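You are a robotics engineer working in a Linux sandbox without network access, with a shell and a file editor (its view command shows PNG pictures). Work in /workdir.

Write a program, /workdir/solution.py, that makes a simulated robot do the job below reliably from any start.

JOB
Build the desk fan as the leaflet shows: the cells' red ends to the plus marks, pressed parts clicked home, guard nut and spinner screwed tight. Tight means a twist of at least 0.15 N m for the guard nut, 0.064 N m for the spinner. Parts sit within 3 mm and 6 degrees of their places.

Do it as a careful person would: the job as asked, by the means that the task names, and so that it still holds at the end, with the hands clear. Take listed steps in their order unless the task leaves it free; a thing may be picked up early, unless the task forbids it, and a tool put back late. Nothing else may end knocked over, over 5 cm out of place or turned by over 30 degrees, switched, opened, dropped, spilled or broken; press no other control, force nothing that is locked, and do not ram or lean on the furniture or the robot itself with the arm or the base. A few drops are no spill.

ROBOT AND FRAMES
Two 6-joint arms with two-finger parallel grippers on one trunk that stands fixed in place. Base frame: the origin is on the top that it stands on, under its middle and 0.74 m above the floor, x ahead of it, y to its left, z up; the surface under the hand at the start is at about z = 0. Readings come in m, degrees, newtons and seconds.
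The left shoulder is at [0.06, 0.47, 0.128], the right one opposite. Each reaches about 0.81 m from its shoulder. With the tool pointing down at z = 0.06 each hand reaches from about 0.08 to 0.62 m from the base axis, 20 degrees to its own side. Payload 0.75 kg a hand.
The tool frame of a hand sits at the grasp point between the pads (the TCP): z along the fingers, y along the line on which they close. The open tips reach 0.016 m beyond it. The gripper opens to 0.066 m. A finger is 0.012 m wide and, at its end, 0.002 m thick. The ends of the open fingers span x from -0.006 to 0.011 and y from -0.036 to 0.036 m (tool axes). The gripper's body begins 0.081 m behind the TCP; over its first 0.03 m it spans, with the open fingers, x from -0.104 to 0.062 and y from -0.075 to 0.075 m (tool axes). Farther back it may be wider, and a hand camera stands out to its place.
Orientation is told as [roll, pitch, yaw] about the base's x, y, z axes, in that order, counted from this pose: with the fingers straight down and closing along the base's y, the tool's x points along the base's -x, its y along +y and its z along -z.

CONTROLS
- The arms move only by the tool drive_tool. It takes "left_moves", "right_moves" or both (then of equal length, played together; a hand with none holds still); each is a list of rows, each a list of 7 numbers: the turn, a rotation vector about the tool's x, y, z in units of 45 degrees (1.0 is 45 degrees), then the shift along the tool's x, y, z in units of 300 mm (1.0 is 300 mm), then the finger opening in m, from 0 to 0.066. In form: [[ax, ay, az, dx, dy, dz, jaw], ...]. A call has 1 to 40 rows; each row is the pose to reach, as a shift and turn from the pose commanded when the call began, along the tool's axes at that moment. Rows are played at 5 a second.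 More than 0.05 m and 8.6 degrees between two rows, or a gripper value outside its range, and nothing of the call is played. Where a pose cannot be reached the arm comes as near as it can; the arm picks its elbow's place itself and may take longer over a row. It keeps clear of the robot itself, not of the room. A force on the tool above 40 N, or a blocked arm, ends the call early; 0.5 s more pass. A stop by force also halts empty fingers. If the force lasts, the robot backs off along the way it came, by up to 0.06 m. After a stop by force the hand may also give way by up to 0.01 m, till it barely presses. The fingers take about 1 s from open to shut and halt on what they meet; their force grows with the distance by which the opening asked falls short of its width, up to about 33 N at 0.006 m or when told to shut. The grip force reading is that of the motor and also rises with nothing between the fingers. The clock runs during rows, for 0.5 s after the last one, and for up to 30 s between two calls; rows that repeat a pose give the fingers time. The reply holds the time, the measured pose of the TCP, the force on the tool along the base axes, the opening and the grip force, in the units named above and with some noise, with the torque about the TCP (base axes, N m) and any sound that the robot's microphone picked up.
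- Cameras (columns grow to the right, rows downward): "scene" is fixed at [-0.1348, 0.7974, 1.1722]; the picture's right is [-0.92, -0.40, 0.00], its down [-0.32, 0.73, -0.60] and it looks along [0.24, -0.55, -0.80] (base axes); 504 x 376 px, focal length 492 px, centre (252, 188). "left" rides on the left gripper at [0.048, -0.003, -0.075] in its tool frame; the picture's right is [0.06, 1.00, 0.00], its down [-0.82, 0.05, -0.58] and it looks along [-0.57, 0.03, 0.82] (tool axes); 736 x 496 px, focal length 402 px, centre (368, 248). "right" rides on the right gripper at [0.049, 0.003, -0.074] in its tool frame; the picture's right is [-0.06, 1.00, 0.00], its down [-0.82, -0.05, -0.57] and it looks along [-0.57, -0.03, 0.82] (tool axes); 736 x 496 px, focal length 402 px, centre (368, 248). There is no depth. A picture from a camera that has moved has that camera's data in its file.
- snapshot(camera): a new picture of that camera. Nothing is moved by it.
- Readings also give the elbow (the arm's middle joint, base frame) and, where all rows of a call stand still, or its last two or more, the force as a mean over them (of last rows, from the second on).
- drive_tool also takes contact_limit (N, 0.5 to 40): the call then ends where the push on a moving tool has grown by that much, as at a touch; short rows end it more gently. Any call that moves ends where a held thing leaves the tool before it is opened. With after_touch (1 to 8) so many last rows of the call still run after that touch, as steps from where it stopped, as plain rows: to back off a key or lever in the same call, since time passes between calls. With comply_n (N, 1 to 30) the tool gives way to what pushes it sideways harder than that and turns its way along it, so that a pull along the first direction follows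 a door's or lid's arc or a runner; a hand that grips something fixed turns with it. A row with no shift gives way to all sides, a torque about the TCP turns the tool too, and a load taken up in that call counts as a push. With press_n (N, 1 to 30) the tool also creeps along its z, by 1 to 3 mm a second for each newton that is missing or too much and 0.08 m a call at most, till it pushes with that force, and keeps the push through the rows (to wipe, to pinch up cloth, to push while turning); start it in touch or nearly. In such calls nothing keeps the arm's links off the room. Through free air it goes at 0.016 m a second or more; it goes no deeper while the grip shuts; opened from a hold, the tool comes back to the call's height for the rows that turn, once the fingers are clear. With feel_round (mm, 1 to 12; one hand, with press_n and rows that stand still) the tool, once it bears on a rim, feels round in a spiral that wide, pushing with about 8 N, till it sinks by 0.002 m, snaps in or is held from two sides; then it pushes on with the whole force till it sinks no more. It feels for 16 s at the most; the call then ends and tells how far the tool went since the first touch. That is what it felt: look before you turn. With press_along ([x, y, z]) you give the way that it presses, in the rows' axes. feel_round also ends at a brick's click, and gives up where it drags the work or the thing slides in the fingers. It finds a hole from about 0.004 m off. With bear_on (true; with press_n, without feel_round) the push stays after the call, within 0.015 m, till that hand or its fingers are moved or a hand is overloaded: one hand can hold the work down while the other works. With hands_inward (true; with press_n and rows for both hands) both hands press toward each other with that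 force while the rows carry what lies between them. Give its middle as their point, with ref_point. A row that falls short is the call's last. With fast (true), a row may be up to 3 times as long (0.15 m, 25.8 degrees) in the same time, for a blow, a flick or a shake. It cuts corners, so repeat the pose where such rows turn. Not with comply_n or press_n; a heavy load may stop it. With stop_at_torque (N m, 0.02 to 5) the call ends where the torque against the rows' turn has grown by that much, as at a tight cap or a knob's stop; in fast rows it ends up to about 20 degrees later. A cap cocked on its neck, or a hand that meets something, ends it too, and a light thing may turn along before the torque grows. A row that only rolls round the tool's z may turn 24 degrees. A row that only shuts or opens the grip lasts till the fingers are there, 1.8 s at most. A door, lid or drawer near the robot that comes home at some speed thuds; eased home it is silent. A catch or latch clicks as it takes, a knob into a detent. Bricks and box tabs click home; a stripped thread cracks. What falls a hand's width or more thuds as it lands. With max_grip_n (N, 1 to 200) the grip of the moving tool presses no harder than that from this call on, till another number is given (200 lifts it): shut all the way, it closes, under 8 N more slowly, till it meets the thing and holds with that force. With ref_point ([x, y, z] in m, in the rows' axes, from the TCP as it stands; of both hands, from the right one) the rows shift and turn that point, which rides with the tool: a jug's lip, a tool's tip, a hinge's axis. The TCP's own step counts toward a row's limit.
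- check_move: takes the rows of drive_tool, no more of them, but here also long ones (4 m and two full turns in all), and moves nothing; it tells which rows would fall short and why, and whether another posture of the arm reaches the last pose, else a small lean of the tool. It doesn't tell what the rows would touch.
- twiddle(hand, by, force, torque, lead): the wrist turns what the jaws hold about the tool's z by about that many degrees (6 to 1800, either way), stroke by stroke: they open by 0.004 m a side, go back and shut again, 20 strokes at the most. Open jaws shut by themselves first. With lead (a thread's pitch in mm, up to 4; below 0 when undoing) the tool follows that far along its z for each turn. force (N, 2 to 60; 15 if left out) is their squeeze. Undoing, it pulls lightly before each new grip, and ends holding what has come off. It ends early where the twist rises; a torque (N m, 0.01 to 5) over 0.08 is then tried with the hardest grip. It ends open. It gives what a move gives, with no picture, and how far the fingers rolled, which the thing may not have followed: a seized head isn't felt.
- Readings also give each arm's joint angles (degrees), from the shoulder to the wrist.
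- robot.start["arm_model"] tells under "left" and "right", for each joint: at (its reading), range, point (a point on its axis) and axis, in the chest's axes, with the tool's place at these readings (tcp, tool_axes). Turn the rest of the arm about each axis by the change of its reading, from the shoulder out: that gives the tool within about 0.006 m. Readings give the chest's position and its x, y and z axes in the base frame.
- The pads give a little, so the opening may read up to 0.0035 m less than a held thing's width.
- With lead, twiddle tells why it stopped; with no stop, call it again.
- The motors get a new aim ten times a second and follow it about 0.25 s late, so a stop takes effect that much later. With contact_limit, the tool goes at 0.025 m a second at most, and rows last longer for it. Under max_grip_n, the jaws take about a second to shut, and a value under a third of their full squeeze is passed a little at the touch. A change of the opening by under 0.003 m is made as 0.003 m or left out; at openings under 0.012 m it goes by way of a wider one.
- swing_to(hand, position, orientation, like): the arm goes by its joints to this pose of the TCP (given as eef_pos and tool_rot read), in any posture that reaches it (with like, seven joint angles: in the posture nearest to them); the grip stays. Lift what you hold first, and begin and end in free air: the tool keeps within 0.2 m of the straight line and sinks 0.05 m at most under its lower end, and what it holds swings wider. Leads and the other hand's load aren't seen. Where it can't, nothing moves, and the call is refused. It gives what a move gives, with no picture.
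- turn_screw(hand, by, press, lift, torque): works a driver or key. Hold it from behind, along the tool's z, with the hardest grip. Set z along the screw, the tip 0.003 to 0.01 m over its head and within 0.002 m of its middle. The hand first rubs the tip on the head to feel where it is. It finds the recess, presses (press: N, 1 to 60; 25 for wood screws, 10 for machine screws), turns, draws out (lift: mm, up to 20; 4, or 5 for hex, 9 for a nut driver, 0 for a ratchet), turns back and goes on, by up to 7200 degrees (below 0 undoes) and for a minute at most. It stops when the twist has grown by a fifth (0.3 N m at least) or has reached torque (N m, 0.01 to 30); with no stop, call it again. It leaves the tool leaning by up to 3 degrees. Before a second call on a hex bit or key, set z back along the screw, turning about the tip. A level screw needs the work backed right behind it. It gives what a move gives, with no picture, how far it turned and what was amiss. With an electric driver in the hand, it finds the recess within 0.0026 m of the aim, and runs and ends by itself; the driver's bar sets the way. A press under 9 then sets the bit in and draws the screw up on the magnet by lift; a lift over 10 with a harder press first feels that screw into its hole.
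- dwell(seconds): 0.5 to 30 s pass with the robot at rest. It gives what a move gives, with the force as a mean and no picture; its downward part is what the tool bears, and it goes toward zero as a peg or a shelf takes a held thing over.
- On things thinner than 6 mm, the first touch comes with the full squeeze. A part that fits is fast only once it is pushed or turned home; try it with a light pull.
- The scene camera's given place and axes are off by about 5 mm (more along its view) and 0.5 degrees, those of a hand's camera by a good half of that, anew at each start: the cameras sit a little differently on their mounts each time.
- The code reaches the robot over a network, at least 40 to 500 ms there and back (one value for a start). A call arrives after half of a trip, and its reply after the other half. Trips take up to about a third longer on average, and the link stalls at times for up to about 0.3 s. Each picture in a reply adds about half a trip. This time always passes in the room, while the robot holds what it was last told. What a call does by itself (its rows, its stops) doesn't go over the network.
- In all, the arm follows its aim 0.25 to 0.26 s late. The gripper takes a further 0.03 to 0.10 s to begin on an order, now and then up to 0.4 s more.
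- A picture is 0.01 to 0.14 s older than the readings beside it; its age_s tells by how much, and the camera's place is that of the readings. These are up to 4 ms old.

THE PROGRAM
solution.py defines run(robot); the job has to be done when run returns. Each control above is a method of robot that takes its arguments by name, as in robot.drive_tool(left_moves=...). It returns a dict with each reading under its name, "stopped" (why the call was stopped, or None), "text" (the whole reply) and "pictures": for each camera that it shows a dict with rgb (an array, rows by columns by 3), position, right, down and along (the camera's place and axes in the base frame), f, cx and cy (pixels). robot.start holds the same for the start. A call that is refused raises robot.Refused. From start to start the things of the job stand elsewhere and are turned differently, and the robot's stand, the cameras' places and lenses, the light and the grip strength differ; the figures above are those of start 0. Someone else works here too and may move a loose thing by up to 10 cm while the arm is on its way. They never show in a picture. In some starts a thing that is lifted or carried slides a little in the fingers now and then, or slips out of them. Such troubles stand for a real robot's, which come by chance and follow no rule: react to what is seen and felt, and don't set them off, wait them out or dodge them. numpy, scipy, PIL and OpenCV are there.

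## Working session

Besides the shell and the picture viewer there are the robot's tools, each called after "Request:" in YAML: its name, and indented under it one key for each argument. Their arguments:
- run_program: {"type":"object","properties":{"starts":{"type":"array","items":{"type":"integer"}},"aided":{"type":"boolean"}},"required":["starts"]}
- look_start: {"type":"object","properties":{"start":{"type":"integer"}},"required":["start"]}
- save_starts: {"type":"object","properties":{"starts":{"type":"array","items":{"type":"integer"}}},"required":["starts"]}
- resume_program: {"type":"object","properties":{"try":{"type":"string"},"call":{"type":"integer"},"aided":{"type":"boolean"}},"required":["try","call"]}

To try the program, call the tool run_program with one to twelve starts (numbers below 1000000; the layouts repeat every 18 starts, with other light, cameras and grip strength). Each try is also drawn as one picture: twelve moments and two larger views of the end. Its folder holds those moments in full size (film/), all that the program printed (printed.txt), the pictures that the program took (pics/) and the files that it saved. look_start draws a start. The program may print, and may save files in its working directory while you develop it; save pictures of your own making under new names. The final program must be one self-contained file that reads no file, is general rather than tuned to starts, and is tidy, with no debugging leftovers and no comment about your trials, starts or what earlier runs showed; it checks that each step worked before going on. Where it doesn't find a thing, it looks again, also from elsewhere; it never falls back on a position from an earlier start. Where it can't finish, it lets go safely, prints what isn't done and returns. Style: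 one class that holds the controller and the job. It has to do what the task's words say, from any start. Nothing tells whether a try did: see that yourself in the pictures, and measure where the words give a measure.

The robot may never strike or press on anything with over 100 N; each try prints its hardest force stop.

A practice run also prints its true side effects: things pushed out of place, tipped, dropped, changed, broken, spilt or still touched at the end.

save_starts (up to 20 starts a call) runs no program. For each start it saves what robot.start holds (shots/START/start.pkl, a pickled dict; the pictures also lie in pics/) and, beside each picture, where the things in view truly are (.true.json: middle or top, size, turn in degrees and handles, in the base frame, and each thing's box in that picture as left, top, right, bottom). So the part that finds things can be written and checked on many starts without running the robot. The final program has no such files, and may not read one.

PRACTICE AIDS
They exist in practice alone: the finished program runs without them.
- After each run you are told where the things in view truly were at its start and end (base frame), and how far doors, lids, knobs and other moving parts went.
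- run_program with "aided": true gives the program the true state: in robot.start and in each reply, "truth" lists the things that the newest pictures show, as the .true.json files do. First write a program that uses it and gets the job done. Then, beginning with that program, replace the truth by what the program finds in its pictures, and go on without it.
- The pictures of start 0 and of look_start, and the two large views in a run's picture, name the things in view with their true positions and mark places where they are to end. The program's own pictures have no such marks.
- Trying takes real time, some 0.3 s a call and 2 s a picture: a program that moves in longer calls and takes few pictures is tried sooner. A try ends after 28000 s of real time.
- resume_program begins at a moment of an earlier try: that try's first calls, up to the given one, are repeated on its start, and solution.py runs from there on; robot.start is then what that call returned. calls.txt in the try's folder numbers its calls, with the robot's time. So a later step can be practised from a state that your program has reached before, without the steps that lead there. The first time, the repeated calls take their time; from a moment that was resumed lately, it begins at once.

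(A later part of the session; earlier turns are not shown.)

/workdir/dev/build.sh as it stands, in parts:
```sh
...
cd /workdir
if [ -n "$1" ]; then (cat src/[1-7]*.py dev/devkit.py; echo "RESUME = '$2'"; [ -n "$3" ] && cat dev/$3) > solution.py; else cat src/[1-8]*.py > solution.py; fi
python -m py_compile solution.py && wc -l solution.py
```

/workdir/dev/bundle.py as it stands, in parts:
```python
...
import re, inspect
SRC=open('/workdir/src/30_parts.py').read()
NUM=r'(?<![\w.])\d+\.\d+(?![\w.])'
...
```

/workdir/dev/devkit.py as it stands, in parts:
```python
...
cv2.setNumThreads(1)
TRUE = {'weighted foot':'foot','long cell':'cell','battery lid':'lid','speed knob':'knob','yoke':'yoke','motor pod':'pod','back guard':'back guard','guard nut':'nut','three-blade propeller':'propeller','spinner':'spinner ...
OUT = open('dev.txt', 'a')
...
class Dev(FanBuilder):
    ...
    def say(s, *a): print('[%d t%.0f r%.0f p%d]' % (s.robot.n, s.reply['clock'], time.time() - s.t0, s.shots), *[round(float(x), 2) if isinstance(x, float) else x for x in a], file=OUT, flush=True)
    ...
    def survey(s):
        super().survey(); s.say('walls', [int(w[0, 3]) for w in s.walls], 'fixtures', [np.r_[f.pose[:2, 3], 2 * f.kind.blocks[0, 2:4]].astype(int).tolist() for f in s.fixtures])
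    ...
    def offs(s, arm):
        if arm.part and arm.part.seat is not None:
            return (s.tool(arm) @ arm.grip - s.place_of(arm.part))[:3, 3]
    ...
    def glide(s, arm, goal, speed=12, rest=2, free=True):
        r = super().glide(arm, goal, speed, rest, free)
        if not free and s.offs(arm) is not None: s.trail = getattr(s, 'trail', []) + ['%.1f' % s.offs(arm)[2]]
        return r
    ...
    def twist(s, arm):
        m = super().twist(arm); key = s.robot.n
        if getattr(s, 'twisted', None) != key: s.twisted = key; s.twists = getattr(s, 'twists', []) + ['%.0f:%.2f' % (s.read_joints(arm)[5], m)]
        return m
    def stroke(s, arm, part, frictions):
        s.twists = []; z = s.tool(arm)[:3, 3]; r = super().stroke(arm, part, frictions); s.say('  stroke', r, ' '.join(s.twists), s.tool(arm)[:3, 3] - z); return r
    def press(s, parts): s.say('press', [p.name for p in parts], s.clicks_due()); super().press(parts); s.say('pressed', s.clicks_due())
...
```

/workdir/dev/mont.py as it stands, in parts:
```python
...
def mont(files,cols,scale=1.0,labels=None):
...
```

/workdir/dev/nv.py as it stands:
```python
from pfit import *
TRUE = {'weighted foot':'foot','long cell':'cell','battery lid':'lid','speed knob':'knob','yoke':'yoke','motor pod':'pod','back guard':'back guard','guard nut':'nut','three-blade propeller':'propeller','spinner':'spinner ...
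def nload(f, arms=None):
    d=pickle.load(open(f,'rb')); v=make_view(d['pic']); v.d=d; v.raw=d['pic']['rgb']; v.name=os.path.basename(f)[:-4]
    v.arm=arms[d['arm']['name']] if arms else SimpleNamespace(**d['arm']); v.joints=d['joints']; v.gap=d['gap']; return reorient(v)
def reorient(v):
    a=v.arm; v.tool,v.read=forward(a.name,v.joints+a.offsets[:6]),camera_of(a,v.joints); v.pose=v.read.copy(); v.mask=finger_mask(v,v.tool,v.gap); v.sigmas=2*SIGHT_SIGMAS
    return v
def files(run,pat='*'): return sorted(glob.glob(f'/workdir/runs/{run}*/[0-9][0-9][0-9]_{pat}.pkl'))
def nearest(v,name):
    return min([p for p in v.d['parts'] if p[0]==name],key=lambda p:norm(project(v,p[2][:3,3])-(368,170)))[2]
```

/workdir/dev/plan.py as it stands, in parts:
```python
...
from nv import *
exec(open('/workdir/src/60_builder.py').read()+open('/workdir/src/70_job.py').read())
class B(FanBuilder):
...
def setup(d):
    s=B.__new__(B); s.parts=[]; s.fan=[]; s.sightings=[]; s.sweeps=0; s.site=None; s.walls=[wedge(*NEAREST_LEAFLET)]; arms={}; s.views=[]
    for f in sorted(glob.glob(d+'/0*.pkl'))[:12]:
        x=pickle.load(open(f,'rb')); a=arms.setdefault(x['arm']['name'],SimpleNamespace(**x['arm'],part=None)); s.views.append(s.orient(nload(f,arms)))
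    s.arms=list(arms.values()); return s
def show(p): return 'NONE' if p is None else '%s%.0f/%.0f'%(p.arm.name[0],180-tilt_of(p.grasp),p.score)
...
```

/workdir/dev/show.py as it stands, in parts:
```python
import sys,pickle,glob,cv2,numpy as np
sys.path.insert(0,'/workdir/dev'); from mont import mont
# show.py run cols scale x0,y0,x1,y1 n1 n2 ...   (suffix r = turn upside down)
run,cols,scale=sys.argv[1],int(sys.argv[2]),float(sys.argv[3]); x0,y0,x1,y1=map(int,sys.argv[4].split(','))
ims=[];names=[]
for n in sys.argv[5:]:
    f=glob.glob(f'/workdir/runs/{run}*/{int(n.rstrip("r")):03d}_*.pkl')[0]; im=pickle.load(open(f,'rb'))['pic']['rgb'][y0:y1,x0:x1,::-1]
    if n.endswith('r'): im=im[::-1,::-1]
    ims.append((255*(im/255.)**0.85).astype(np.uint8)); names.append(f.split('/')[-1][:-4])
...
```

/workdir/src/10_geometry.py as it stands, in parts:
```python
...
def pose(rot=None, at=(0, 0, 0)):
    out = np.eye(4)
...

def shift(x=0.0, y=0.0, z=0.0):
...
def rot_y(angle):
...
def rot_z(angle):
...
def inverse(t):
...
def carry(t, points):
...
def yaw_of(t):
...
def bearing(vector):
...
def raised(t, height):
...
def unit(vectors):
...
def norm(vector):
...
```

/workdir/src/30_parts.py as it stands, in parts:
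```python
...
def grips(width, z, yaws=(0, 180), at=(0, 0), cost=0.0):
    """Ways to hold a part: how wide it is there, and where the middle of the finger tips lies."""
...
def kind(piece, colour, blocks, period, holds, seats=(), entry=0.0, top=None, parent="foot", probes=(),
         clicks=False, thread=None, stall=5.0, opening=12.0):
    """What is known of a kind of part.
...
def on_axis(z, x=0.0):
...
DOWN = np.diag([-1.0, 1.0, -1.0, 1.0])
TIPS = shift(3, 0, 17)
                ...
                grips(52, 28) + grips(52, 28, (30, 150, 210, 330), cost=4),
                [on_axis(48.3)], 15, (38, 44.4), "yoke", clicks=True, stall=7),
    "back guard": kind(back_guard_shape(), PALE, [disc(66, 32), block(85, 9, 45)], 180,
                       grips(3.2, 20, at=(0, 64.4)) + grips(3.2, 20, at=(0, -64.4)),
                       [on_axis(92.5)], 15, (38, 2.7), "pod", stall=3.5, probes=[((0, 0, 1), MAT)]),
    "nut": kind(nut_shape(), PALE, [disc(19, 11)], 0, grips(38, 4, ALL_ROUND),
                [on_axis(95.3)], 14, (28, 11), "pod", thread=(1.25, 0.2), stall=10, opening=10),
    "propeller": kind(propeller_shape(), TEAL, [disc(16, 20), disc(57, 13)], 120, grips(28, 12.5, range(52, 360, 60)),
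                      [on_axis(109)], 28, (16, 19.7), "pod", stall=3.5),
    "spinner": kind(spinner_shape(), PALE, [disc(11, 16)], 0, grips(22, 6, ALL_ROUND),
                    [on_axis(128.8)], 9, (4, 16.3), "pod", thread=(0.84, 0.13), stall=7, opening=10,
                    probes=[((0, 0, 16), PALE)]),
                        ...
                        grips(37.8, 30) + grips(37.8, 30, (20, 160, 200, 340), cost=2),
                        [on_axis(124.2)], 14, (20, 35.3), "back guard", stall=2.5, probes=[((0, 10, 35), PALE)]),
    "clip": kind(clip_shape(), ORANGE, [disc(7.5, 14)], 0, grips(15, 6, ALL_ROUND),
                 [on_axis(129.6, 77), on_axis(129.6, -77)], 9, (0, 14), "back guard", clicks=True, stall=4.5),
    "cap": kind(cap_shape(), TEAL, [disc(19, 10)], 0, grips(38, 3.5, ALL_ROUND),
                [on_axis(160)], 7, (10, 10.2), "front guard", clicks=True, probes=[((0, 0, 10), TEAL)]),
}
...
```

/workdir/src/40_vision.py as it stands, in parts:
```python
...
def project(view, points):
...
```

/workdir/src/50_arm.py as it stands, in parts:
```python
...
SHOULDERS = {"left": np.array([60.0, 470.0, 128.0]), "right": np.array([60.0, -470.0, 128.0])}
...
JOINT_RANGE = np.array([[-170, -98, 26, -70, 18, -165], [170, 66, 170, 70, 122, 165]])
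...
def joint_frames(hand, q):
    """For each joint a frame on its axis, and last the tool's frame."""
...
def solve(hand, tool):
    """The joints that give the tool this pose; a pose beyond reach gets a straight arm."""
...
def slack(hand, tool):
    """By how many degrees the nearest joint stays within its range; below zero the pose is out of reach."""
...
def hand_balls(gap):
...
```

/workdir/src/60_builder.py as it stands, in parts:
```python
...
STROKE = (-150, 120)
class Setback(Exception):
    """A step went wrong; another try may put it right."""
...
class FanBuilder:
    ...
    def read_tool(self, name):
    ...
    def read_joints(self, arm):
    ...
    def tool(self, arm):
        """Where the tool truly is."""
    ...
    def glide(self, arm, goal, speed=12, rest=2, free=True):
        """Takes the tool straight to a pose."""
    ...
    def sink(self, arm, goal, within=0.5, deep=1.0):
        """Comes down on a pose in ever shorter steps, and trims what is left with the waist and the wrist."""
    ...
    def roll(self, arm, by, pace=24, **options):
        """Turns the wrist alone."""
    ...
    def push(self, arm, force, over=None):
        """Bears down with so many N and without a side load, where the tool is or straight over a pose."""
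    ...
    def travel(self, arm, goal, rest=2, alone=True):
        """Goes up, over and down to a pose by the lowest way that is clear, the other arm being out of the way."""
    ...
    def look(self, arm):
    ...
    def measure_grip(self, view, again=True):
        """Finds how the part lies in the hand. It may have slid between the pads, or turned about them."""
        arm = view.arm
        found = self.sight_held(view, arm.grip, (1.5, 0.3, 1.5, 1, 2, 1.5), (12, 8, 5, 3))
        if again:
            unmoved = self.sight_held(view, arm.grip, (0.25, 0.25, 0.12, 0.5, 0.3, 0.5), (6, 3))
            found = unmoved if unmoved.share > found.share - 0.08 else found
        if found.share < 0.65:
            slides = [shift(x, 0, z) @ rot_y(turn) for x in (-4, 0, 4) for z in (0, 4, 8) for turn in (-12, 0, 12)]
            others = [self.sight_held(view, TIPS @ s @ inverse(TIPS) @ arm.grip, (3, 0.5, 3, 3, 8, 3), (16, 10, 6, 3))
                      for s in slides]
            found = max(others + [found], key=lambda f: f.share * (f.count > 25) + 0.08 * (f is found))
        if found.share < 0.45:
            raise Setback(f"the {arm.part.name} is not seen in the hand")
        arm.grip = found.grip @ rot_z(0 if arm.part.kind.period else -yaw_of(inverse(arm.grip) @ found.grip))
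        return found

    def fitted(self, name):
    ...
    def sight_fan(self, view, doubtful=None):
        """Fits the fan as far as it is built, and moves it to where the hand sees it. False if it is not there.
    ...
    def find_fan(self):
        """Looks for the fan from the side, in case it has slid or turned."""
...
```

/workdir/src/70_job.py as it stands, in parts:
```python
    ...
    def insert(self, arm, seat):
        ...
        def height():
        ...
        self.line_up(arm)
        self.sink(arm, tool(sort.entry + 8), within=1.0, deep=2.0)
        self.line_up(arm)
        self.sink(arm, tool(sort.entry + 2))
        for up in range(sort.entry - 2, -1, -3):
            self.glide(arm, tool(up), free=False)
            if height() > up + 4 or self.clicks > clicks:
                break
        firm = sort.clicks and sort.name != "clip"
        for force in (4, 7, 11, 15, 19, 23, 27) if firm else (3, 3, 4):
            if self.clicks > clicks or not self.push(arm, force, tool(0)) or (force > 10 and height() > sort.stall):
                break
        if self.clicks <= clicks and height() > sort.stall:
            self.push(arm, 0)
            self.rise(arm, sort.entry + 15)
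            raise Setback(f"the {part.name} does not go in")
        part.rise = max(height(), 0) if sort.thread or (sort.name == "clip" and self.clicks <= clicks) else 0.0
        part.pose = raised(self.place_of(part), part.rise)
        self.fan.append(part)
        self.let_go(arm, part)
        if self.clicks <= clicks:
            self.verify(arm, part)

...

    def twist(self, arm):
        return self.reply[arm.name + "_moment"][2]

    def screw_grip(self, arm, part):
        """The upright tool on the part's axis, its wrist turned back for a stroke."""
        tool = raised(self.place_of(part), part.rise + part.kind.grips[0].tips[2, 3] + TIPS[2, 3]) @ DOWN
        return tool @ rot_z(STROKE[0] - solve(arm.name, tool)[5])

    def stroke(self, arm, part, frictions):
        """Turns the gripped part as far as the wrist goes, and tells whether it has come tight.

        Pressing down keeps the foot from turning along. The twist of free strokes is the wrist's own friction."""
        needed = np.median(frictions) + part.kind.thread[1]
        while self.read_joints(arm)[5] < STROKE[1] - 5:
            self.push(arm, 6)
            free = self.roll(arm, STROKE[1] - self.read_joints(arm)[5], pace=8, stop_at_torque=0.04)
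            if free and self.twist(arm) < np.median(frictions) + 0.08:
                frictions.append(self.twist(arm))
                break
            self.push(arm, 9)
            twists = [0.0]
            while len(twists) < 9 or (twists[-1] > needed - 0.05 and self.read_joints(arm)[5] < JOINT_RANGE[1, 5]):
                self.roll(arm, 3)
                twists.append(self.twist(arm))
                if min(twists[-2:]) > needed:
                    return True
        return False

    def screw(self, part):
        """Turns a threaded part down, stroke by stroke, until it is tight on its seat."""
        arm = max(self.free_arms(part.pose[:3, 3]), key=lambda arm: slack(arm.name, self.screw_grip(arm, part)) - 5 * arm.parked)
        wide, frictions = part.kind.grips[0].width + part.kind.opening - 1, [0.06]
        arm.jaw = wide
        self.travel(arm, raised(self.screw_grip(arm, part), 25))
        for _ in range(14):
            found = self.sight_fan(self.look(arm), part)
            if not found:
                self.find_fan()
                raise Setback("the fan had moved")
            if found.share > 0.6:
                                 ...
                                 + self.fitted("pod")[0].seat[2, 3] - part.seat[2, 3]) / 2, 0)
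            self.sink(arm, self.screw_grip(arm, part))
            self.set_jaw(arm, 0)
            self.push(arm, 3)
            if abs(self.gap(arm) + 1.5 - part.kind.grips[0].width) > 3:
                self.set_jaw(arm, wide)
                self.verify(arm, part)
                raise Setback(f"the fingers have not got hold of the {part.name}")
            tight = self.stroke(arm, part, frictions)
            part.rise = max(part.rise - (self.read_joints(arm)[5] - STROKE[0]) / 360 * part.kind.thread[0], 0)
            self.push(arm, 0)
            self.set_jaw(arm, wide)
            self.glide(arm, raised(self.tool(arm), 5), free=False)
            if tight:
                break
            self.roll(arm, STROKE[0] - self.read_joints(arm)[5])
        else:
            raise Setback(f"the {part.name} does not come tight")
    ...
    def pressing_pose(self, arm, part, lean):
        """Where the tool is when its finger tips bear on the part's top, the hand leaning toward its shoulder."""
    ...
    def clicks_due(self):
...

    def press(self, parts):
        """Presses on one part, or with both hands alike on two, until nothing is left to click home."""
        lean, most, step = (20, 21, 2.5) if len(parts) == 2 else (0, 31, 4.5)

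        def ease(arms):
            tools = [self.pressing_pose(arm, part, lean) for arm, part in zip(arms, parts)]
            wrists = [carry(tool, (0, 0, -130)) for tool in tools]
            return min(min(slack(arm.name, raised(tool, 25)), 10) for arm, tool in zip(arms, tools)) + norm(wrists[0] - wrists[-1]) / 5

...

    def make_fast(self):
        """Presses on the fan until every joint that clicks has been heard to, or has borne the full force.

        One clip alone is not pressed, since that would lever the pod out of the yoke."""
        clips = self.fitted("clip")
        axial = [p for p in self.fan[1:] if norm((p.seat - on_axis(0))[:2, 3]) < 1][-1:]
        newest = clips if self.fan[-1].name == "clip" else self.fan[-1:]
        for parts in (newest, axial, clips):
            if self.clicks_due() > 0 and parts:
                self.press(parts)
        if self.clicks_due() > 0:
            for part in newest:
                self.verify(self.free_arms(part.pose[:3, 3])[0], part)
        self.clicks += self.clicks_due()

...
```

```bash
cd /workdir; sed -n '1,22p;46,58p;68,81p;91,101p' runs/020_start2/dev.txt | cut -c1-250; python dev/show.py 023_start2 3 0.65 0,0,736,496 113 115 116 123 124 129
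```

```text
[2 t890 r3] snug tool [-0.26  0.07  2.6 ] e [0.02 0.51 0.24 0.03 0.08 0.86] roll -83.8 M 0.14 F [ 4.2  0.  14.9] gap 20.6 32.6
[3 t892 r5] snug tool [-0.29  0.17  2.6 ] e [0.02 0.5  0.25 0.01 0.06 1.35] roll -80.3 M 0.3 F [ 1.8 -0.3 13. ] gap 20.6 33.0
[4 t893 r6] snug tool [-0.49  0.11  2.3 ] e [0.03 0.52 0.15 0.   0.11 1.46] roll -76.4 M 0.35 F [ 5.3  0.5 16. ] gap 20.3 33.0
[5 t893 r7]   truth foot [0.236, 0.037, 0.017] 145.0 [('back guard', [0.1, 33.0, 114.0], 0.0), ('propeller', [-3.4, 29.3, 119.0], 150.0), ('yoke', [-0.7, 32.4, 50.0], 0.0), ('pod', [-0.7, 32.4, 92.0], -180.0), ('nut', [-0.7, 32.4, 101.0], 53.0), ('sp
[6 t895 r9] snug tool [-0.59  0.08  2.1 ] e [0.03 0.53 0.11 0.   0.13 1.56] roll -72.5 M 0.27 F [-10.6   0.2   5.7] gap 20.6 33.3
[7 t896 r11] snug tool [-0.82  0.11  1.8 ] e [0.02 0.55 0.01 0.02 0.18 1.25] roll -68.2 M 0.32 F [-8.9 -0.3  7.9] gap 20.6 33.4
[8 t898 r12] snug tool [-0.97 -0.13  1.61] e [ 0.06  0.5   0.07 -0.01  0.07  1.39] roll -64.3 M 0.29 F [ 0.5  0.1 12.2] gap 20.6 33.0
[9 t898 r13]   truth foot [0.236, 0.037, 0.017] 145.0 [('back guard', [0.1, 33.0, 114.0], 0.0), ('propeller', [-3.4, 29.3, 119.0], 150.0), ('yoke', [-0.7, 32.4, 50.0], 0.0), ('pod', [-0.7, 32.4, 92.0], -180.0), ('nut', [-0.7, 32.4, 101.0], 53.0), ('s
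[10 t899 r15] snug tool [-1.43 -0.48  1.31] e [ 0.07  0.47  0.05  0.04 -0.04  1.41] roll -60.4 M 0.32 F [-15.1  -1.3   5.1] gap 21.0 32.9
[11 t900 r17] snug tool [-2.11 -1.19  1.73] e [ 0.16  0.41  0.24  0.04 -0.41  1.  ] roll -55.9 M 0.19 F [-14.3  -1.1   6.4] gap 20.6 32.9
[12 t902 r18] snug tool [-2.52 -1.65  1.32] e [ 0.17  0.44  0.11  0.13 -0.39  0.91] roll -51.9 M 0.23 F [ 1.1 -1.8 15.9] gap 20.3 33.4
[13 t902 r19]   truth foot [0.236, 0.037, 0.017] 145.0 [('back guard', [0.1, 33.0, 114.0], 0.0), ('propeller', [-3.4, 29.3, 119.0], 150.0), ('yoke', [-0.7, 32.4, 50.0], 0.0), ('pod', [-0.7, 32.4, 92.0], -180.0), ('nut', [-0.7, 32.4, 101.0], 53.0), ('
[14 t904 r21] snug tool [-2.95 -1.82  1.2 ] e [ 0.12  0.41  0.13  0.29 -0.52  1.16] roll -48.1 M 0.25 F [-3.1 -1.8 12.3] gap 20.3 32.7
[15 t905 r23] snug tool [-4.   -2.32  1.23] e [ 0.2   0.43  0.09  0.23 -0.76  0.74] roll -43.7 M 0.22 F [-10.9  -2.   10.2] gap 19.9 33.1
   #16 drive_tool {'heard': 'pop'}
[16 t906 r25] snug tool [-4.09 -2.35  1.22] e [ 0.2   0.48  0.02  0.24 -0.71  1.84] roll -40.8 M 0.44 F [-2.3 -2.3 15.4] gap 19.9 33.3
[17 t906 r25]   truth foot [0.236, 0.037, 0.017] 145.0 [('back guard', [0.7, 32.2, 114.0], 0.0), ('propeller', [-2.9, 28.5, 119.0], 150.0), ('yoke', [-0.7, 32.4, 50.0], 0.0), ('pod', [0.1, 33.0, 92.0], -180.0), ('nut', [0.1, 33.0, 101.0], 53.0), ('sp
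   #19 drive_tool {'heard': 'snap'}
[21 t911 r30]   after foot 0.46/350 back guard 0.82/350 propeller 0.21/350 yoke 0.48/81 pod 0.30/73 nut 0.30/115 spinner 0.87/185 rel [   0.89   -0.45    1.9    -0.27   -0.16 -145.3 ]
[21 t911 r30]   truth foot [0.236, 0.037, 0.017] 145.0 [('back guard', [0.1, 33.0, 114.0], 0.0), ('propeller', [-2.1, 29.1, 119.0], 150.0), ('yoke', [-0.7, 32.4, 50.0], 0.0), ('pod', [0.1, 33.0, 92.0], -180.0), ('nut', [0.1, 33.0, 101.0], 53.0), ('sp
[21 t911 r30] checkpoint spinner1
[21 t911 r30] --- front guard right 57.8
[77 t985 r89] held 0.85 68 [ 0.3  -0.08 -0.66  0.37  0.28 -0.01] gap 14.0 [-0.7, -2.2, -2.3]
[79 t991 r94]   held 0.91 68 [0.12 0.21 0.32 0.09 0.01 0.  ]
[79 t991 r94]   fan foot 0.43/115 back guard 0.71/263 propeller 0.02/46 front guard 0.75/350 yoke 0.00/0 pod 0.00/0 nut 0.00/0 spinner 0.00/0 [ 0.28 -0.15  0.    0.    0.    0.  ]
[89 t1002 r102]   held 0.88 68 [ 0.04  0.03  0.15 -0.04  0.08 -0.  ]
[89 t1002 r103]   fan foot 0.27/99 back guard 0.61/230 propeller 0.04/56 front guard 0.72/350 yoke 0.00/0 pod 0.00/0 nut 0.00/0 spinner 0.00/0 [-0.37  0.1   0.    0.    0.    0.05]
[98 t1014 r110] lined up off [ 1.87  1.29 13.46] [ 0.06 -0.36 -0.06] F [ 2.3 -0.  -0.1] gap 14.0
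[99 t1015 r111] in 8 off [ 0.39 -0.03  5.9 ] [-0.02  0.13 -0.12] F [4.9 0.1 0.2] gap 14.0
[100 t1016 r113] in 5 off [0.46 0.08 5.77] [-0.02 -0.09 -0.13] F [0.9 0.5 1.6] gap 14.0
[101 t1017 r114] in 2 off [ 0.21 -0.26  4.65] [-0.01 -0.32 -0.16] F [13.5  1.   6.5] gap 14.0
[102 t1019 r116] push 4 off [-0.73  0.01  0.42] [ 0.17  0.26 -0.08] F [-5.9  1.5  1.1] gap 14.0
   #103 drive_tool {'heard': 'snap, pop'}
[103 t1021 r119] push 7 off [-0.6   2.16 -2.47] [0.21 0.35 0.1 ] F [10.2  1.3 14.2] gap 14.0
[107 t1025 r127]   after foot 0.44/117 back guard 0.66/216 propeller 0.00/49 front guard 0.72/345 yoke 0.00/0 pod 0.00/0 nut 0.00/0 spinner 0.00/0 clip 0.75/118 rel [-0.78 -0.01  0.48 -0.23  0.02  0.18]
[132 t1062 r156]   held 0.90 63 [ 0.   -0.02  0.03 -0.    0.05  0.  ]
[132 t1062 r157]   fan foot 0.98/350 back guard 0.72/132 propeller 0.25/183 front guard 0.90/350 yoke 0.00/0 pod 0.53/15 nut 0.32/119 spinner 0.77/44 clip 0.77/90 [0.32 0.28 0.   0.   0.   0.02]
[140 t1072 r163] lined up off [ 0.15 -0.48 11.54] [-0.16 -0.03 -0.  ] F [10.5  1.8  2.6] gap 13.6
[141 t1073 r164] in 8 off [ 0.04 -0.44  8.34] [-0.16 -0.03  0.07] F [-0.9  0.1 -1.7] gap 13.6
[142 t1074 r166] in 5 off [-0.62  0.02  3.57] [0.07 0.13 0.04] F [-4.2  0.6 -4.5] gap 13.6
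[143 t1075 r167] in 2 off [-0.28  0.08  1.95] [-0.06 -0.05  0.02] F [ 9.9 -0.6  3.5] gap 13.6
[144 t1077 r169] push 4 off [-0.64 -0.74  0.96] [-0.13  0.16  0.02] F [-0.1 -1.1  5.6] gap 13.6
[145 t1078 r171] push 7 off [-1.66 -3.45 -2.24] [-0.29  0.49 -0.21] F [10.9 -1.7 12.9] gap 13.6
[146 t1080 r174] push 10 off [-2.97 -9.17 -6.44] [-0.46  0.71 -0.64] F [ 5.3 -4.1 11.2] gap 13.6
[147 t1082 r176] push 13 off [ -3.52 -13.87 -10.77] [-0.93  0.98 -1.07] F [ 7.6 -6.8 17.8] gap 13.6
   #148 drive_tool {'heard': 'snap'}
[148 t1083 r178] push 16 off [ -3.97 -18.8  -17.65] [-1.18  1.41 -1.52] F [ 1.4 -9.8 15.5] gap 13.6
[152 t1088 r184]   after foot 0.80/350 back guard 0.56/264 propeller 0.16/317 front guard 0.83/350 yoke 0.42/12 pod 0.28/83 nut 0.41/174 spinner 0.82/45 clip 0.77/90 clip 0.81/129 rel [-0.54  0.88  0.23 -0.04 -0.11  0.2 ]
[152 t1088 r184]   truth foot [0.236, 0.037, 0.017] 145.0 [('back guard', [-0.7, 32.4, 116.0], 0.0), ('propeller', [-3.4, 29.3, 120.0], 150.0), ('front guard', [-0.7, 32.4, 146.0], -180.0), ('pod', [-0.7, 32.4, 93.0], -180.0), ('nut', [-0.7, 32.4, 10
[177 t1125 r207]   fan foot 0.78/162 back guard 0.54/328 propeller 0.01/196 front guard 0.77/350 yoke 0.55/104 pod 0.30/86 nut 0.26/39 spinner 0.00/0 clip 0.00/0 clip 0.72/54 [ 0.28 -0.2   0.    0.    0.   -0.04]
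[180 t1129 r210] lined up off [-0.2  -0.17  8.85] [-0.08 -0.14 -0.01] F [ 9.5 -0.4  1.6] gap 36.7
[181 t1130 r211] in 5 off [-0.42  0.15  6.39] [ 0.09 -0.   -0.02] F [4.5 0.7 1.2] gap 36.7
[182 t1131 r212] in 2 off [-0.35 -0.52  4.47] [-0.12  0.05 -0.03] F [-5.5 -0.3 -2.3] gap 36.7
[183 t1133 r215] push 4 off [-0.85 -0.11  2.2 ] [-0.07  0.27 -0.04] F [-1.6  0.2  2.4] gap 36.7
[184 t1134 r219] push 8 off [-1.36  0.01  1.15] [ 0.08  0.51 -0.04] F [ 3.6  1.4 10.4] gap 36.7
   #185 drive_tool {'heard': 'snap'}
[185 t1136 r222] push 12 off [-1.16 -0.13 -0.16] [ 0.1   0.41 -0.05] F [19.9  0.7 23.2] gap 36.7
[189 t1141 r228]   after foot 0.59/333 back guard 0.59/350 propeller 0.05/322 front guard 0.79/350 yoke 0.56/94 pod 0.49/88 nut 0.39/41 spinner 0.00/0 cap 0.75/279 clip 0.00/0 clip 0.72/72 rel [ 0.39 -1.07 -0.12  0.14  0.02  0.24]
[189 t1141 r228]   truth foot [0.236, 0.037, 0.017] 145.0 [('back guard', [0.1, 33.0, 116.0], 0.0), ('propeller', [-3.4, 29.3, 120.0], 150.0), ('front guard', [-0.7, 32.4, 146.0], -180.0), ('yoke', [0.1, 33.0, 50.0], 0.0), ('pod', [-1.3, 33.3, 93.0],
[189 t1141 r228] checkpoint cap1
```

View /workdir/dev/m1.png

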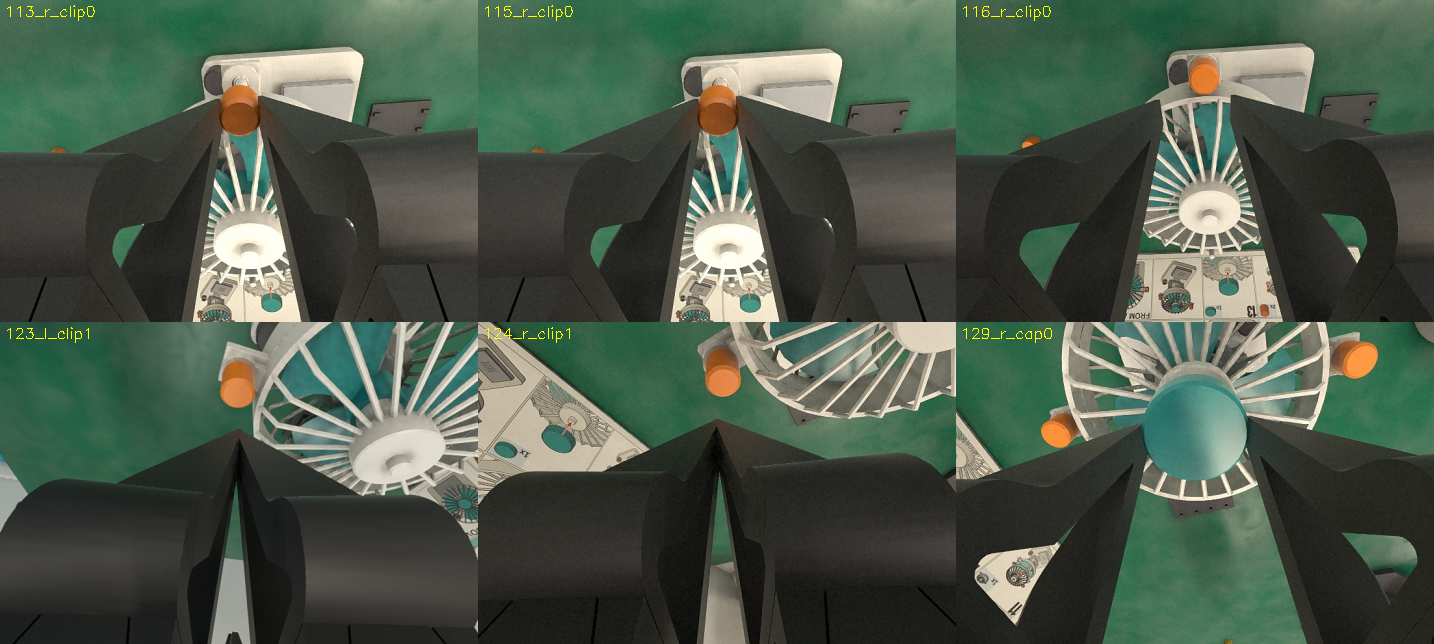

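```bash
cd /workdir/dev; cat > t21.py <<'E'
from nv import *
np.set_printoptions(precision=0)
def press_pose(hand,at,lean,roll=0,side=0):
    f=bearing(np.array(at)-SHOULDERS[hand])+side
    return shift(*at)@rot_z(f)@DOWN@rot_y(-lean)@rot_z(roll)@inverse(TIPS)
def balls(hand,t,gap):
    b=hand_balls(gap); P=np.c_[carry(t,b[:,:3]),b[:,3]]
    fr=joint_frames(hand,solve(hand,t)); 
    fa=np.linspace(fr[2][:3,3],fr[4][:3,3],6); return np.vstack([P,np.c_[fa,np.full(6,45)]])
def gap(a,b): return (np.linalg.norm(a[:,None,:3]-b[None,:,:3],axis=2)-a[:,None,3]-b[None,:,3]).min()
for ax in ((240,5),(220,20),(280,0)):
  for l1,l2,r1,r2 in ((20,20,0,0),(25,25,0,0),(30,30,0,0),(35,20,0,0),(35,35,0,0),(30,30,160,160),(25,25,160,160),(20,20,160,160),(35,10,160,160),(25,25,90,90),(30,30,90,90)):
    c=press_pose('left',(*ax,159.5),l1,r1); out=[]
    for dx in (-77,77):
        p=press_pose('right',(ax[0]+dx,ax[1],143.6),l2,r2)
        out.append('%4.0f (up25 %4.0f) q5 %3.0f'%(gap(balls('left',c,20),balls('right',p,0)),gap(balls('left',c,20),balls('right',raised(p,25),0)),solve('right',p)[4]))
    print(ax,l1,l2,r1,r2,'q5 %3.0f'%solve('left',c)[4],' | '.join(out))
E
OMP_NUM_THREADS=1 python t21.py; ls ../runs/005_start2 | grep grip; python show.py 023_start2 1 1 0,0,736,496 124 >/dev/null; ls ../runs/023_start2/film | head -20
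```

```text
(240, 5) 20 20 0 0 q5  62  -31 (up25  -20) q5  58 |  -28 (up25  -32) q5  64
(240, 5) 25 25 0 0 q5  55  -21 (up25   -7) q5  51 |  -13 (up25  -18) q5  55
(240, 5) 30 30 0 0 q5  47   -6 (up25   13) q5  43 |    7 (up25   -6) q5  47
(240, 5) 35 20 0 0 q5  39  -13 (up25   -3) q5  58 |    6 (up25  -13) q5  64
(240, 5) 35 35 0 0 q5  39   13 (up25   18) q5  36 |   19 (up25   10) q5  39
(240, 5) 30 30 160 160 q5  46    6 (up25    5) q5  42 |   18 (up25   17) q5  46
(240, 5) 25 25 160 160 q5  54   -5 (up25   -8) q5  50 |    8 (up25    8) q5  54
(240, 5) 20 20 160 160 q5  61  -10 (up25  -15) q5  58 |   -2 (up25  -10) q5  63
(240, 5) 35 10 160 160 q5  38  -24 (up25  -21) q5  73 |    3 (up25    3) q5  79
(240, 5) 25 25 90 90 q5  54  -19 (up25  -15) q5  50 |   -7 (up25  -11) q5  55
(240, 5) 30 30 90 90 q5  46   -2 (up25    3) q5  43 |   10 (up25    6) q5  47
(220, 20) 20 20 0 0 q5  61  -30 (up25  -17) q5  59 |  -25 (up25  -31) q5  64
(220, 20) 25 25 0 0 q5  53  -21 (up25   -4) q5  52 |  -10 (up25  -16) q5  56
(220, 20) 30 30 0 0 q5  46   -5 (up25   14) q5  44 |   10 (up25   -4) q5  48
(220, 20) 35 20 0 0 q5  38  -13 (up25   -1) q5  59 |    8 (up25  -11) q5  64
(220, 20) 35 35 0 0 q5  38   14 (up25   18) q5  36 |   20 (up25   12) q5  39
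(220, 20) 30 30 160 160 q5  45    8 (up25    7) q5  43 |   18 (up25   17) q5  47
(220, 20) 25 25 160 160 q5  52   -4 (up25   -7) q5  51 |    9 (up25    9) q5  55
(220, 20) 20 20 160 160 q5  60  -10 (up25  -14) q5  58 |    0 (up25   -7) q5  63
(220, 20) 35 10 160 160 q5  37  -22 (up25  -19) q5  74 |    6 (up25    6) q5  80
(220, 20) 25 25 90 90 q5  53  -18 (up25  -14) q5  51 |   -4 (up25   -8) q5  55
(220, 20) 30 30 90 90 q5  45    0 (up25    5) q5  43 |   12 (up25    9) q5  47
(280, 0) 20 20 0 0 q5  64  -35 (up25  -25) q5  59 |  -32 (up25  -36) q5  66
(280, 0) 25 25 0 0 q5  56  -22 (up25  -11) q5  51 |  -17 (up25  -23) q5  57
(280, 0) 30 30 0 0 q5  48  -10 (up25    8) q5  44 |    3 (up25   -8) q5  49
(280, 0) 35 20 0 0 q5  40  -16 (up25   -9) q5  59 |    3 (up25  -14) q5  66
(280, 0) 35 35 0 0 q5  40    8 (up25   18) q5  36 |   16 (up25    6) q5  41
(280, 0) 30 30 160 160 q5  47    2 (up25    0) q5  43 |   11 (up25   17) q5  48
(280, 0) 25 25 160 160 q5  55   -8 (up25  -11) q5  50 |    1 (up25    3) q5  56
(280, 0) 20 20 160 160 q5  63  -11 (up25  -16) q5  58 |   -7 (up25  -14) q5  65
(280, 0) 35 10 160 160 q5  39  -30 (up25  -26) q5  73 |   -1 (up25   -0) q5  82
(280, 0) 25 25 90 90 q5  56  -22 (up25  -18) q5  51 |  -12 (up25  -16) q5  57
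(280, 0) 30 30 90 90 q5  48   -7 (up25   -2) q5  43 |    6 (up25    1) q5  48
grip_-30.pkl
grip_-30.png
grip_-75.pkl
grip_-75.png
grip_105.pkl
grip_105.png
grip_15.pkl
grip_15.png
grip_60.pkl
grip_60.png
00_0s.png
01_44s.png
02_131s.png
03_187s.png
04_259s.png
05_360s.png
06_558s.png
07_764s.png
08_955s.png
09_1119s.png
10_1378s.png
11_1576s.png
```

```bash
cd /workdir; python - <<'E'
p='src/30_parts.py'; s=open(p).read()
for a,b in (('on_axis(48.3)','on_axis(47.8)'),('on_axis(92.5)','on_axis(91.3)'),('on_axis(95.3)','on_axis(94.3)'),('on_axis(109)','on_axis(108.3)'),('on_axis(128.8)','on_axis(127.9)'),('on_axis(124.2)','on_axis(123.0)'),('on_axis(129.6, 77), on_axis(129.6, -77)','on_axis(127.2, 77), on_axis(127.2, -77)'),('on_axis(160)','on_axis(158.8)'),('clicks=True, stall=4.5','clicks=True, stall=5.5'),('thread=(1.25, 0.2)','thread=(1.25, 0.17)'),('thread=(0.84, 0.13)','thread=(0.84, 0.09)')):
    assert a in s,a; s=s.replace(a,b)
open(p,'w').write(s)
p='src/60_builder.py'; s=open(p).read()
a='''            found = max(others + [found], key=lambda f: f.share * (f.count > 25) + 0.08 * (f is found))
        if found.share < 0.45:
'''
b='''            found = max([found] + [f for f in others if f.count > 25 and f.share > max(found.share + 0.1, 0.62)],
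                        key=lambda f: f.share)
        if found.share < 0.38:
'''
assert a in s; s=s.replace(a,b)
open(p,'w').write(s)
p='src/70_job.py'; s=open(p).read()
a=s[s.index("        firm = sort.clicks and sort.name"):s.index("        if self.clicks <= clicks and height() > sort.stall:")]
b='''        for force in (2, 3) if sort.name == "clip" else (4, 7, 11, 15, 19, 23, 27) if sort.clicks else (3, 3, 4):
            if self.clicks > clicks or not self.push(arm, force, tool(0)) or (force > 10 and height() > sort.stall):
                break
'''
s=s.replace(a,b)
a=s[s.index("    def twist(self, arm):"):s.index("    def screw_grip")]
b='''    def twist(self, arm):
        """The torque in N m that holds the wrist back, its own friction included."""
        return -self.read_tool(arm.name)[:3, 2] @ self.reply[arm.name + "_moment"]

    def nudge(self, arm):
        self.roll(arm, 3)
        return self.twist(arm)

'''
s=s.replace(a,b)
a=s[s.index("    def stroke(self"):s.index("    def screw(self")]
b='''    def stroke(self, arm, part, friction):
        """Turns the gripped part as far as the wrist goes, and tells whether it has come tight.

        Pressing down keeps the foot from turning along."""
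        needed = friction + part.kind.thread[1]
        while self.read_joints(arm)[5] < STROKE[1] - 5:
            self.push(arm, 6)
            free = self.roll(arm, STROKE[1] - self.read_joints(arm)[5], pace=8, stop_at_torque=0.04)
            if free and self.twist(arm) < friction + 0.05:
                break
            self.push(arm, 9)
            twists = [0.0]
            while len(twists) < 9 or (twists[-1] > needed - 0.05 and self.read_joints(arm)[5] < JOINT_RANGE[1, 5]):
                twists.append(self.nudge(arm))
                if min(twists[-2:]) > needed:
                    return True
        return False

'''
s=s.replace(a,b)
s=s.replace("wide, frictions = part.kind.grips[0].width + part.kind.opening - 1, [0.06]","wide, friction = part.kind.grips[0].width + part.kind.opening - 1, None")
s=s.replace('''            tight = self.stroke(arm, part, frictions)
''','''            if friction is None:
                self.push(arm, 9)
                friction = min(np.median([self.nudge(arm) for _ in range(5)]), 0.15)
            tight = self.stroke(arm, part, friction)
''')
a=s[s.index("    def press(self, parts):"):s.index("    def make_fast")]
b='''    def set_on(self, parts):
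        """Sets a hand's finger tips on each of the parts. Returns for each the arm, its pose and a pose to retire to."""
        lean = 20 * (len(parts) - 1)

        def ease(arms):
            tools = [self.pressing_pose(arm, part, lean) for arm, part in zip(arms, parts)]
            wrists = [carry(tool, (0, 0, -130)) for tool in tools]
            return min(min(slack(arm.name, raised(tool, 25)), 10) for arm, tool in zip(arms, tools)) + norm(wrists[0] - wrists[-1]) / 5

        hands = []
        for arm, part in zip(max(permutations(self.arms, len(parts)), key=ease), parts):
            back = shift(*6 * lean * unit((SHOULDERS[arm.name] - part.pose[:3, 3]) * (1, 1, 0)))
            arm.jaw = part.kind.top[0]
            self.travel(arm, back @ raised(self.pressing_pose(arm, part, lean), 30), alone=not hands)
            self.glide(arm, raised(self.pressing_pose(arm, part, lean), 25), speed=25)
            if not self.sight_fan(self.look(arm)):
                self.find_fan()
                raise Setback("the fan had moved")
            goal = self.pressing_pose(arm, part, lean)
            hands.append(SimpleNamespace(arm=arm, goal=goal, away=back @ raised(goal, 30)))
            if len(hands) < len(parts):
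                self.glide(arm, hands[-1].away, speed=25)
        for hand in reversed(hands):
            self.glide(hand.arm, raised(hand.goal, 25), speed=25)
            self.sink(hand.arm, raised(hand.goal, 3))
        for hand in hands:
            self.glide(hand.arm, raised(hand.goal, -0.5), free=False)
        return hands

    def press(self, parts):
        """Presses on a part until nothing is left to click home.

        Of two parts, each is pressed in turn, while the other hand bears on the other part and keeps the balance."""
        hands = self.set_on(parts)
        limits = (31,) if len(hands) == 1 else (13, 13, 17, 17, 21, 21)
        for turn, most in enumerate(limits):
            due, presser = self.clicks_due(), hands[turn % len(hands)]
            for force in np.linspace(4, most, 7):
                if 0 < due <= self.clicks_due():
                    for hand in sorted(hands, key=lambda hand: hand is presser):
                        self.push(hand.arm, force if hand is presser else max(force - 5, 3), hand.goal)
            for hand in sorted(hands, key=lambda hand: hand is not presser) * (due > 0):
                self.push(hand.arm, 3)
        for hand in hands:
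            self.push(hand.arm, 0)
        for hand in hands:
            self.glide(hand.arm, raised(hand.goal, 25), speed=20)
            self.glide(hand.arm, hand.away, speed=25)
        for part in parts:
            part.rise *= bool(part.kind.thread)

'''
s=s.replace(a,b)
s=s.replace('''        clips = self.fitted("clip")
''','''        clips = sorted(self.fitted("clip"), key=lambda clip: -clip.rise)
''')
s=s.replace('''part.rise = max(height(), 0) if sort.thread or (sort.name == "clip" and self.clicks <= clicks) else 0.0''','''part.rise = max(height(), 0) if sort.thread else 1.6 * (sort.name == "clip" and self.clicks <= clicks)''')
open(p,'w').write(s)
p='dev/devkit.py'; s=open(p).read()
s=s.replace("['%.1f' % s.offs(arm)[2]]","['%.1f(%.1f)' % (s.offs(arm)[2], norm(s.offs(arm)[:2]))]")
s=s.replace("""    def stroke(s, arm, part, frictions):
        s.twists = []; z = s.tool(arm)[:3, 3]; r = super().stroke(arm, part, frictions); s.say('  stroke', r, ' '.join(s.twists), s.tool(arm)[:3, 3] - z); return r""","""    def stroke(s, arm, part, friction):
        z = s.tool(arm)[:3, 3]; r = super().stroke(arm, part, friction); s.say('  stroke', r, float(friction), ' '.join(s.twists), s.tool(arm)[:3, 3] - z); s.twists = []; return r""")
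open(p,'w').write(s)
E
cat dev/plan.py
```

```text
# offline: survey result -> site, moves, grips
from nv import *
exec(open('/workdir/src/60_builder.py').read()+open('/workdir/src/70_job.py').read())
class B(FanBuilder):
    def sweep(s,arm,d): return [v for v in s.views if v.arm is arm]
def setup(d):
    s=B.__new__(B); s.parts=[]; s.fan=[]; s.sightings=[]; s.sweeps=0; s.site=None; s.walls=[wedge(*NEAREST_LEAFLET)]; arms={}; s.views=[]
    for f in sorted(glob.glob(d+'/0*.pkl'))[:12]:
        x=pickle.load(open(f,'rb')); a=arms.setdefault(x['arm']['name'],SimpleNamespace(**x['arm'],part=None)); s.views.append(s.orient(nload(f,arms)))
    s.arms=list(arms.values()); return s
def show(p): return 'NONE' if p is None else '%s%.0f/%.0f'%(p.arm.name[0],180-tilt_of(p.grasp),p.score)
for d in sorted(glob.glob('../runs/021_*'))[int(sys.argv[1])::int(sys.argv[2])]:
    c='/tmp/surv_%s.pkl'%d[-3:]; t0=time.time()
    if os.path.exists(c): s=pickle.load(open(c,'rb')); [setattr(p,'kind',KIT[p.name]) for p in s.parts]
    else: s=setup(d); s.survey(); s.views=None; pickle.dump(s,open(c,'wb'))
    t1=time.time(); s.site=s.choose_site(); t2=time.time()
    print(d[-3:],int(d[-3:])%18,'fix',[np.r_[f.pose[:2,3],2*f.kind.blocks[0,2:4]].round().astype(int).tolist() for f in s.fixtures],'z',[p.pose[2,3] for p in s.parts if p.name=='cell'],'site',(s.site@on_axis(0))[:2,3],round(yaw_of(s.site)),'%.0f %.1f'%(t1-t0,t2-t1))
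    out=[]
    for p in s.parts:
        if p.name!='foot' and s.hinders(p,s.site):
            sp=s.free_spots(p); pl=s.choose(p,sp); g=[g for g in sp if pl and s.placing(pl.arm,p,inverse(pl.grasp),g) is not None]
            out.append('%s %s %s->%s'%(p.name,show(pl),p.pose[:2,3].round(),g[0][:2,3] if g else None)); p.pose=g[0] if g else p.pose
    foot=s.parts[0]; out.append('foot '+show(s.choose(foot,[s.site]))); foot.pose=s.site; foot.seat=np.eye(4); s.fan=[foot]
    for n,k in KIT.items():
        for seat in k.seats:
            p=min((p for p in s.loose() if p.name==n),key=lambda p:norm((p.pose-s.site@seat)[:2,3])); out.append(n[:5]+' '+show(s.choose(p,[s.site@seat]))); p.pose=s.site@seat; p.seat=seat; s.fan.append(p)
    print('    ',' | '.join(out),'%.0fs'%(time.time()-t2))
```

```bash
cd /workdir/dev; cat > t22.py <<'E'
src=open('plan.py').read().split("def show(p)")[0]; exec(src)
for d in sys.argv[1:]:
    s=setup(glob.glob('../runs/021_start'+d)[0]); 
    keep=mat_beside; ims=[]
    def mat_beside(v,t):
        r=keep(v,t); print(d,v.name,t[:3,3].round(),round(r,2))
        if abs(t[1,3]-170)<70 and abs(t[0,3]-275)<15:
            x,y=project(v,t[:3,3]).astype(int); im=np.ascontiguousarray(v.raw[...,::-1])
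            for p in project(v,carry(t,[(x_,y_,4) for x_ in (-15,-5,5,15) for y_ in (-14,14)])).astype(int): cv2.circle(im,tuple(map(int,p)),1,(255,0,255),-1)
            ims.append(cv2.copyMakeBorder(im,70,70,70,70,0)[y:y+140,x:x+140])
        return r
    s.survey(); mat_beside=keep
    print([(p.pose[:3,3].round(),round(yaw_of(p.pose))) for p in s.parts if p.name=='cell'],[ (t['name'],t['centre'],t['yaw']) for v in s.views for t in v.d['truth'] if 'long cell' in t['name']][:3])
    if ims: cv2.imwrite('m%d.png'%(1+sys.argv[1:].index(d)),mont(ims,4,2.5))
E
OMP_NUM_THREADS=1 python t22.py 104 115
```

```text
104 001_l_survey [ 186. -144.    0.] 0.5
104 005_l_survey [ 187. -146.    0.] 0.5
104 006_l_survey [ 187. -144.    0.] 0.88
104 007_r_survey [ 196. -132.    0.] 1.0
104 011_r_survey [ 197. -133.    0.] 0.5
104 012_r_survey [ 197. -132.    0.] 1.0
104 001_l_survey [201. 209.   0.] 0.38
104 002_l_survey [203. 210.   0.] 0.29
104 005_l_survey [200. 207.   0.] 0.25
104 007_r_survey [196. 225.   0.] 0.17
[(array([ 203., -138.,    0.]), 27), (array([209., 215.,   0.]), -76)] [('long cell', [0.203, 0.215, 0.013], -77.0), ('long cell', [0.196, -0.14, 0.009], 27.0), ('long cell rest', [0.181, 0.24, 0.004], -123.0)]
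115 001_l_survey [156.  69.   0.] 1.0
115 006_l_survey [158.  69.   0.] 0.5
115 007_r_survey [157.  69.   0.] 1.0
115 012_r_survey [156.  69.   0.] 0.5
115 001_l_survey [264. 203.   0.] 0.0
115 002_l_survey [263. 203.   0.] 0.0
115 004_l_survey [260. 201.   0.] 0.0
115 005_l_survey [262. 202.   0.] 0.0
[(array([156.,  69.,   0.]), -97), (array([264., 203.,   4.]), -89)] [('long cell', [0.255, 0.205, 0.013], -90.0), ('long cell', [0.147, 0.071, 0.009], -97.0), ('long cell rest', [0.275, 0.205, 0.004], -90.0)]
```

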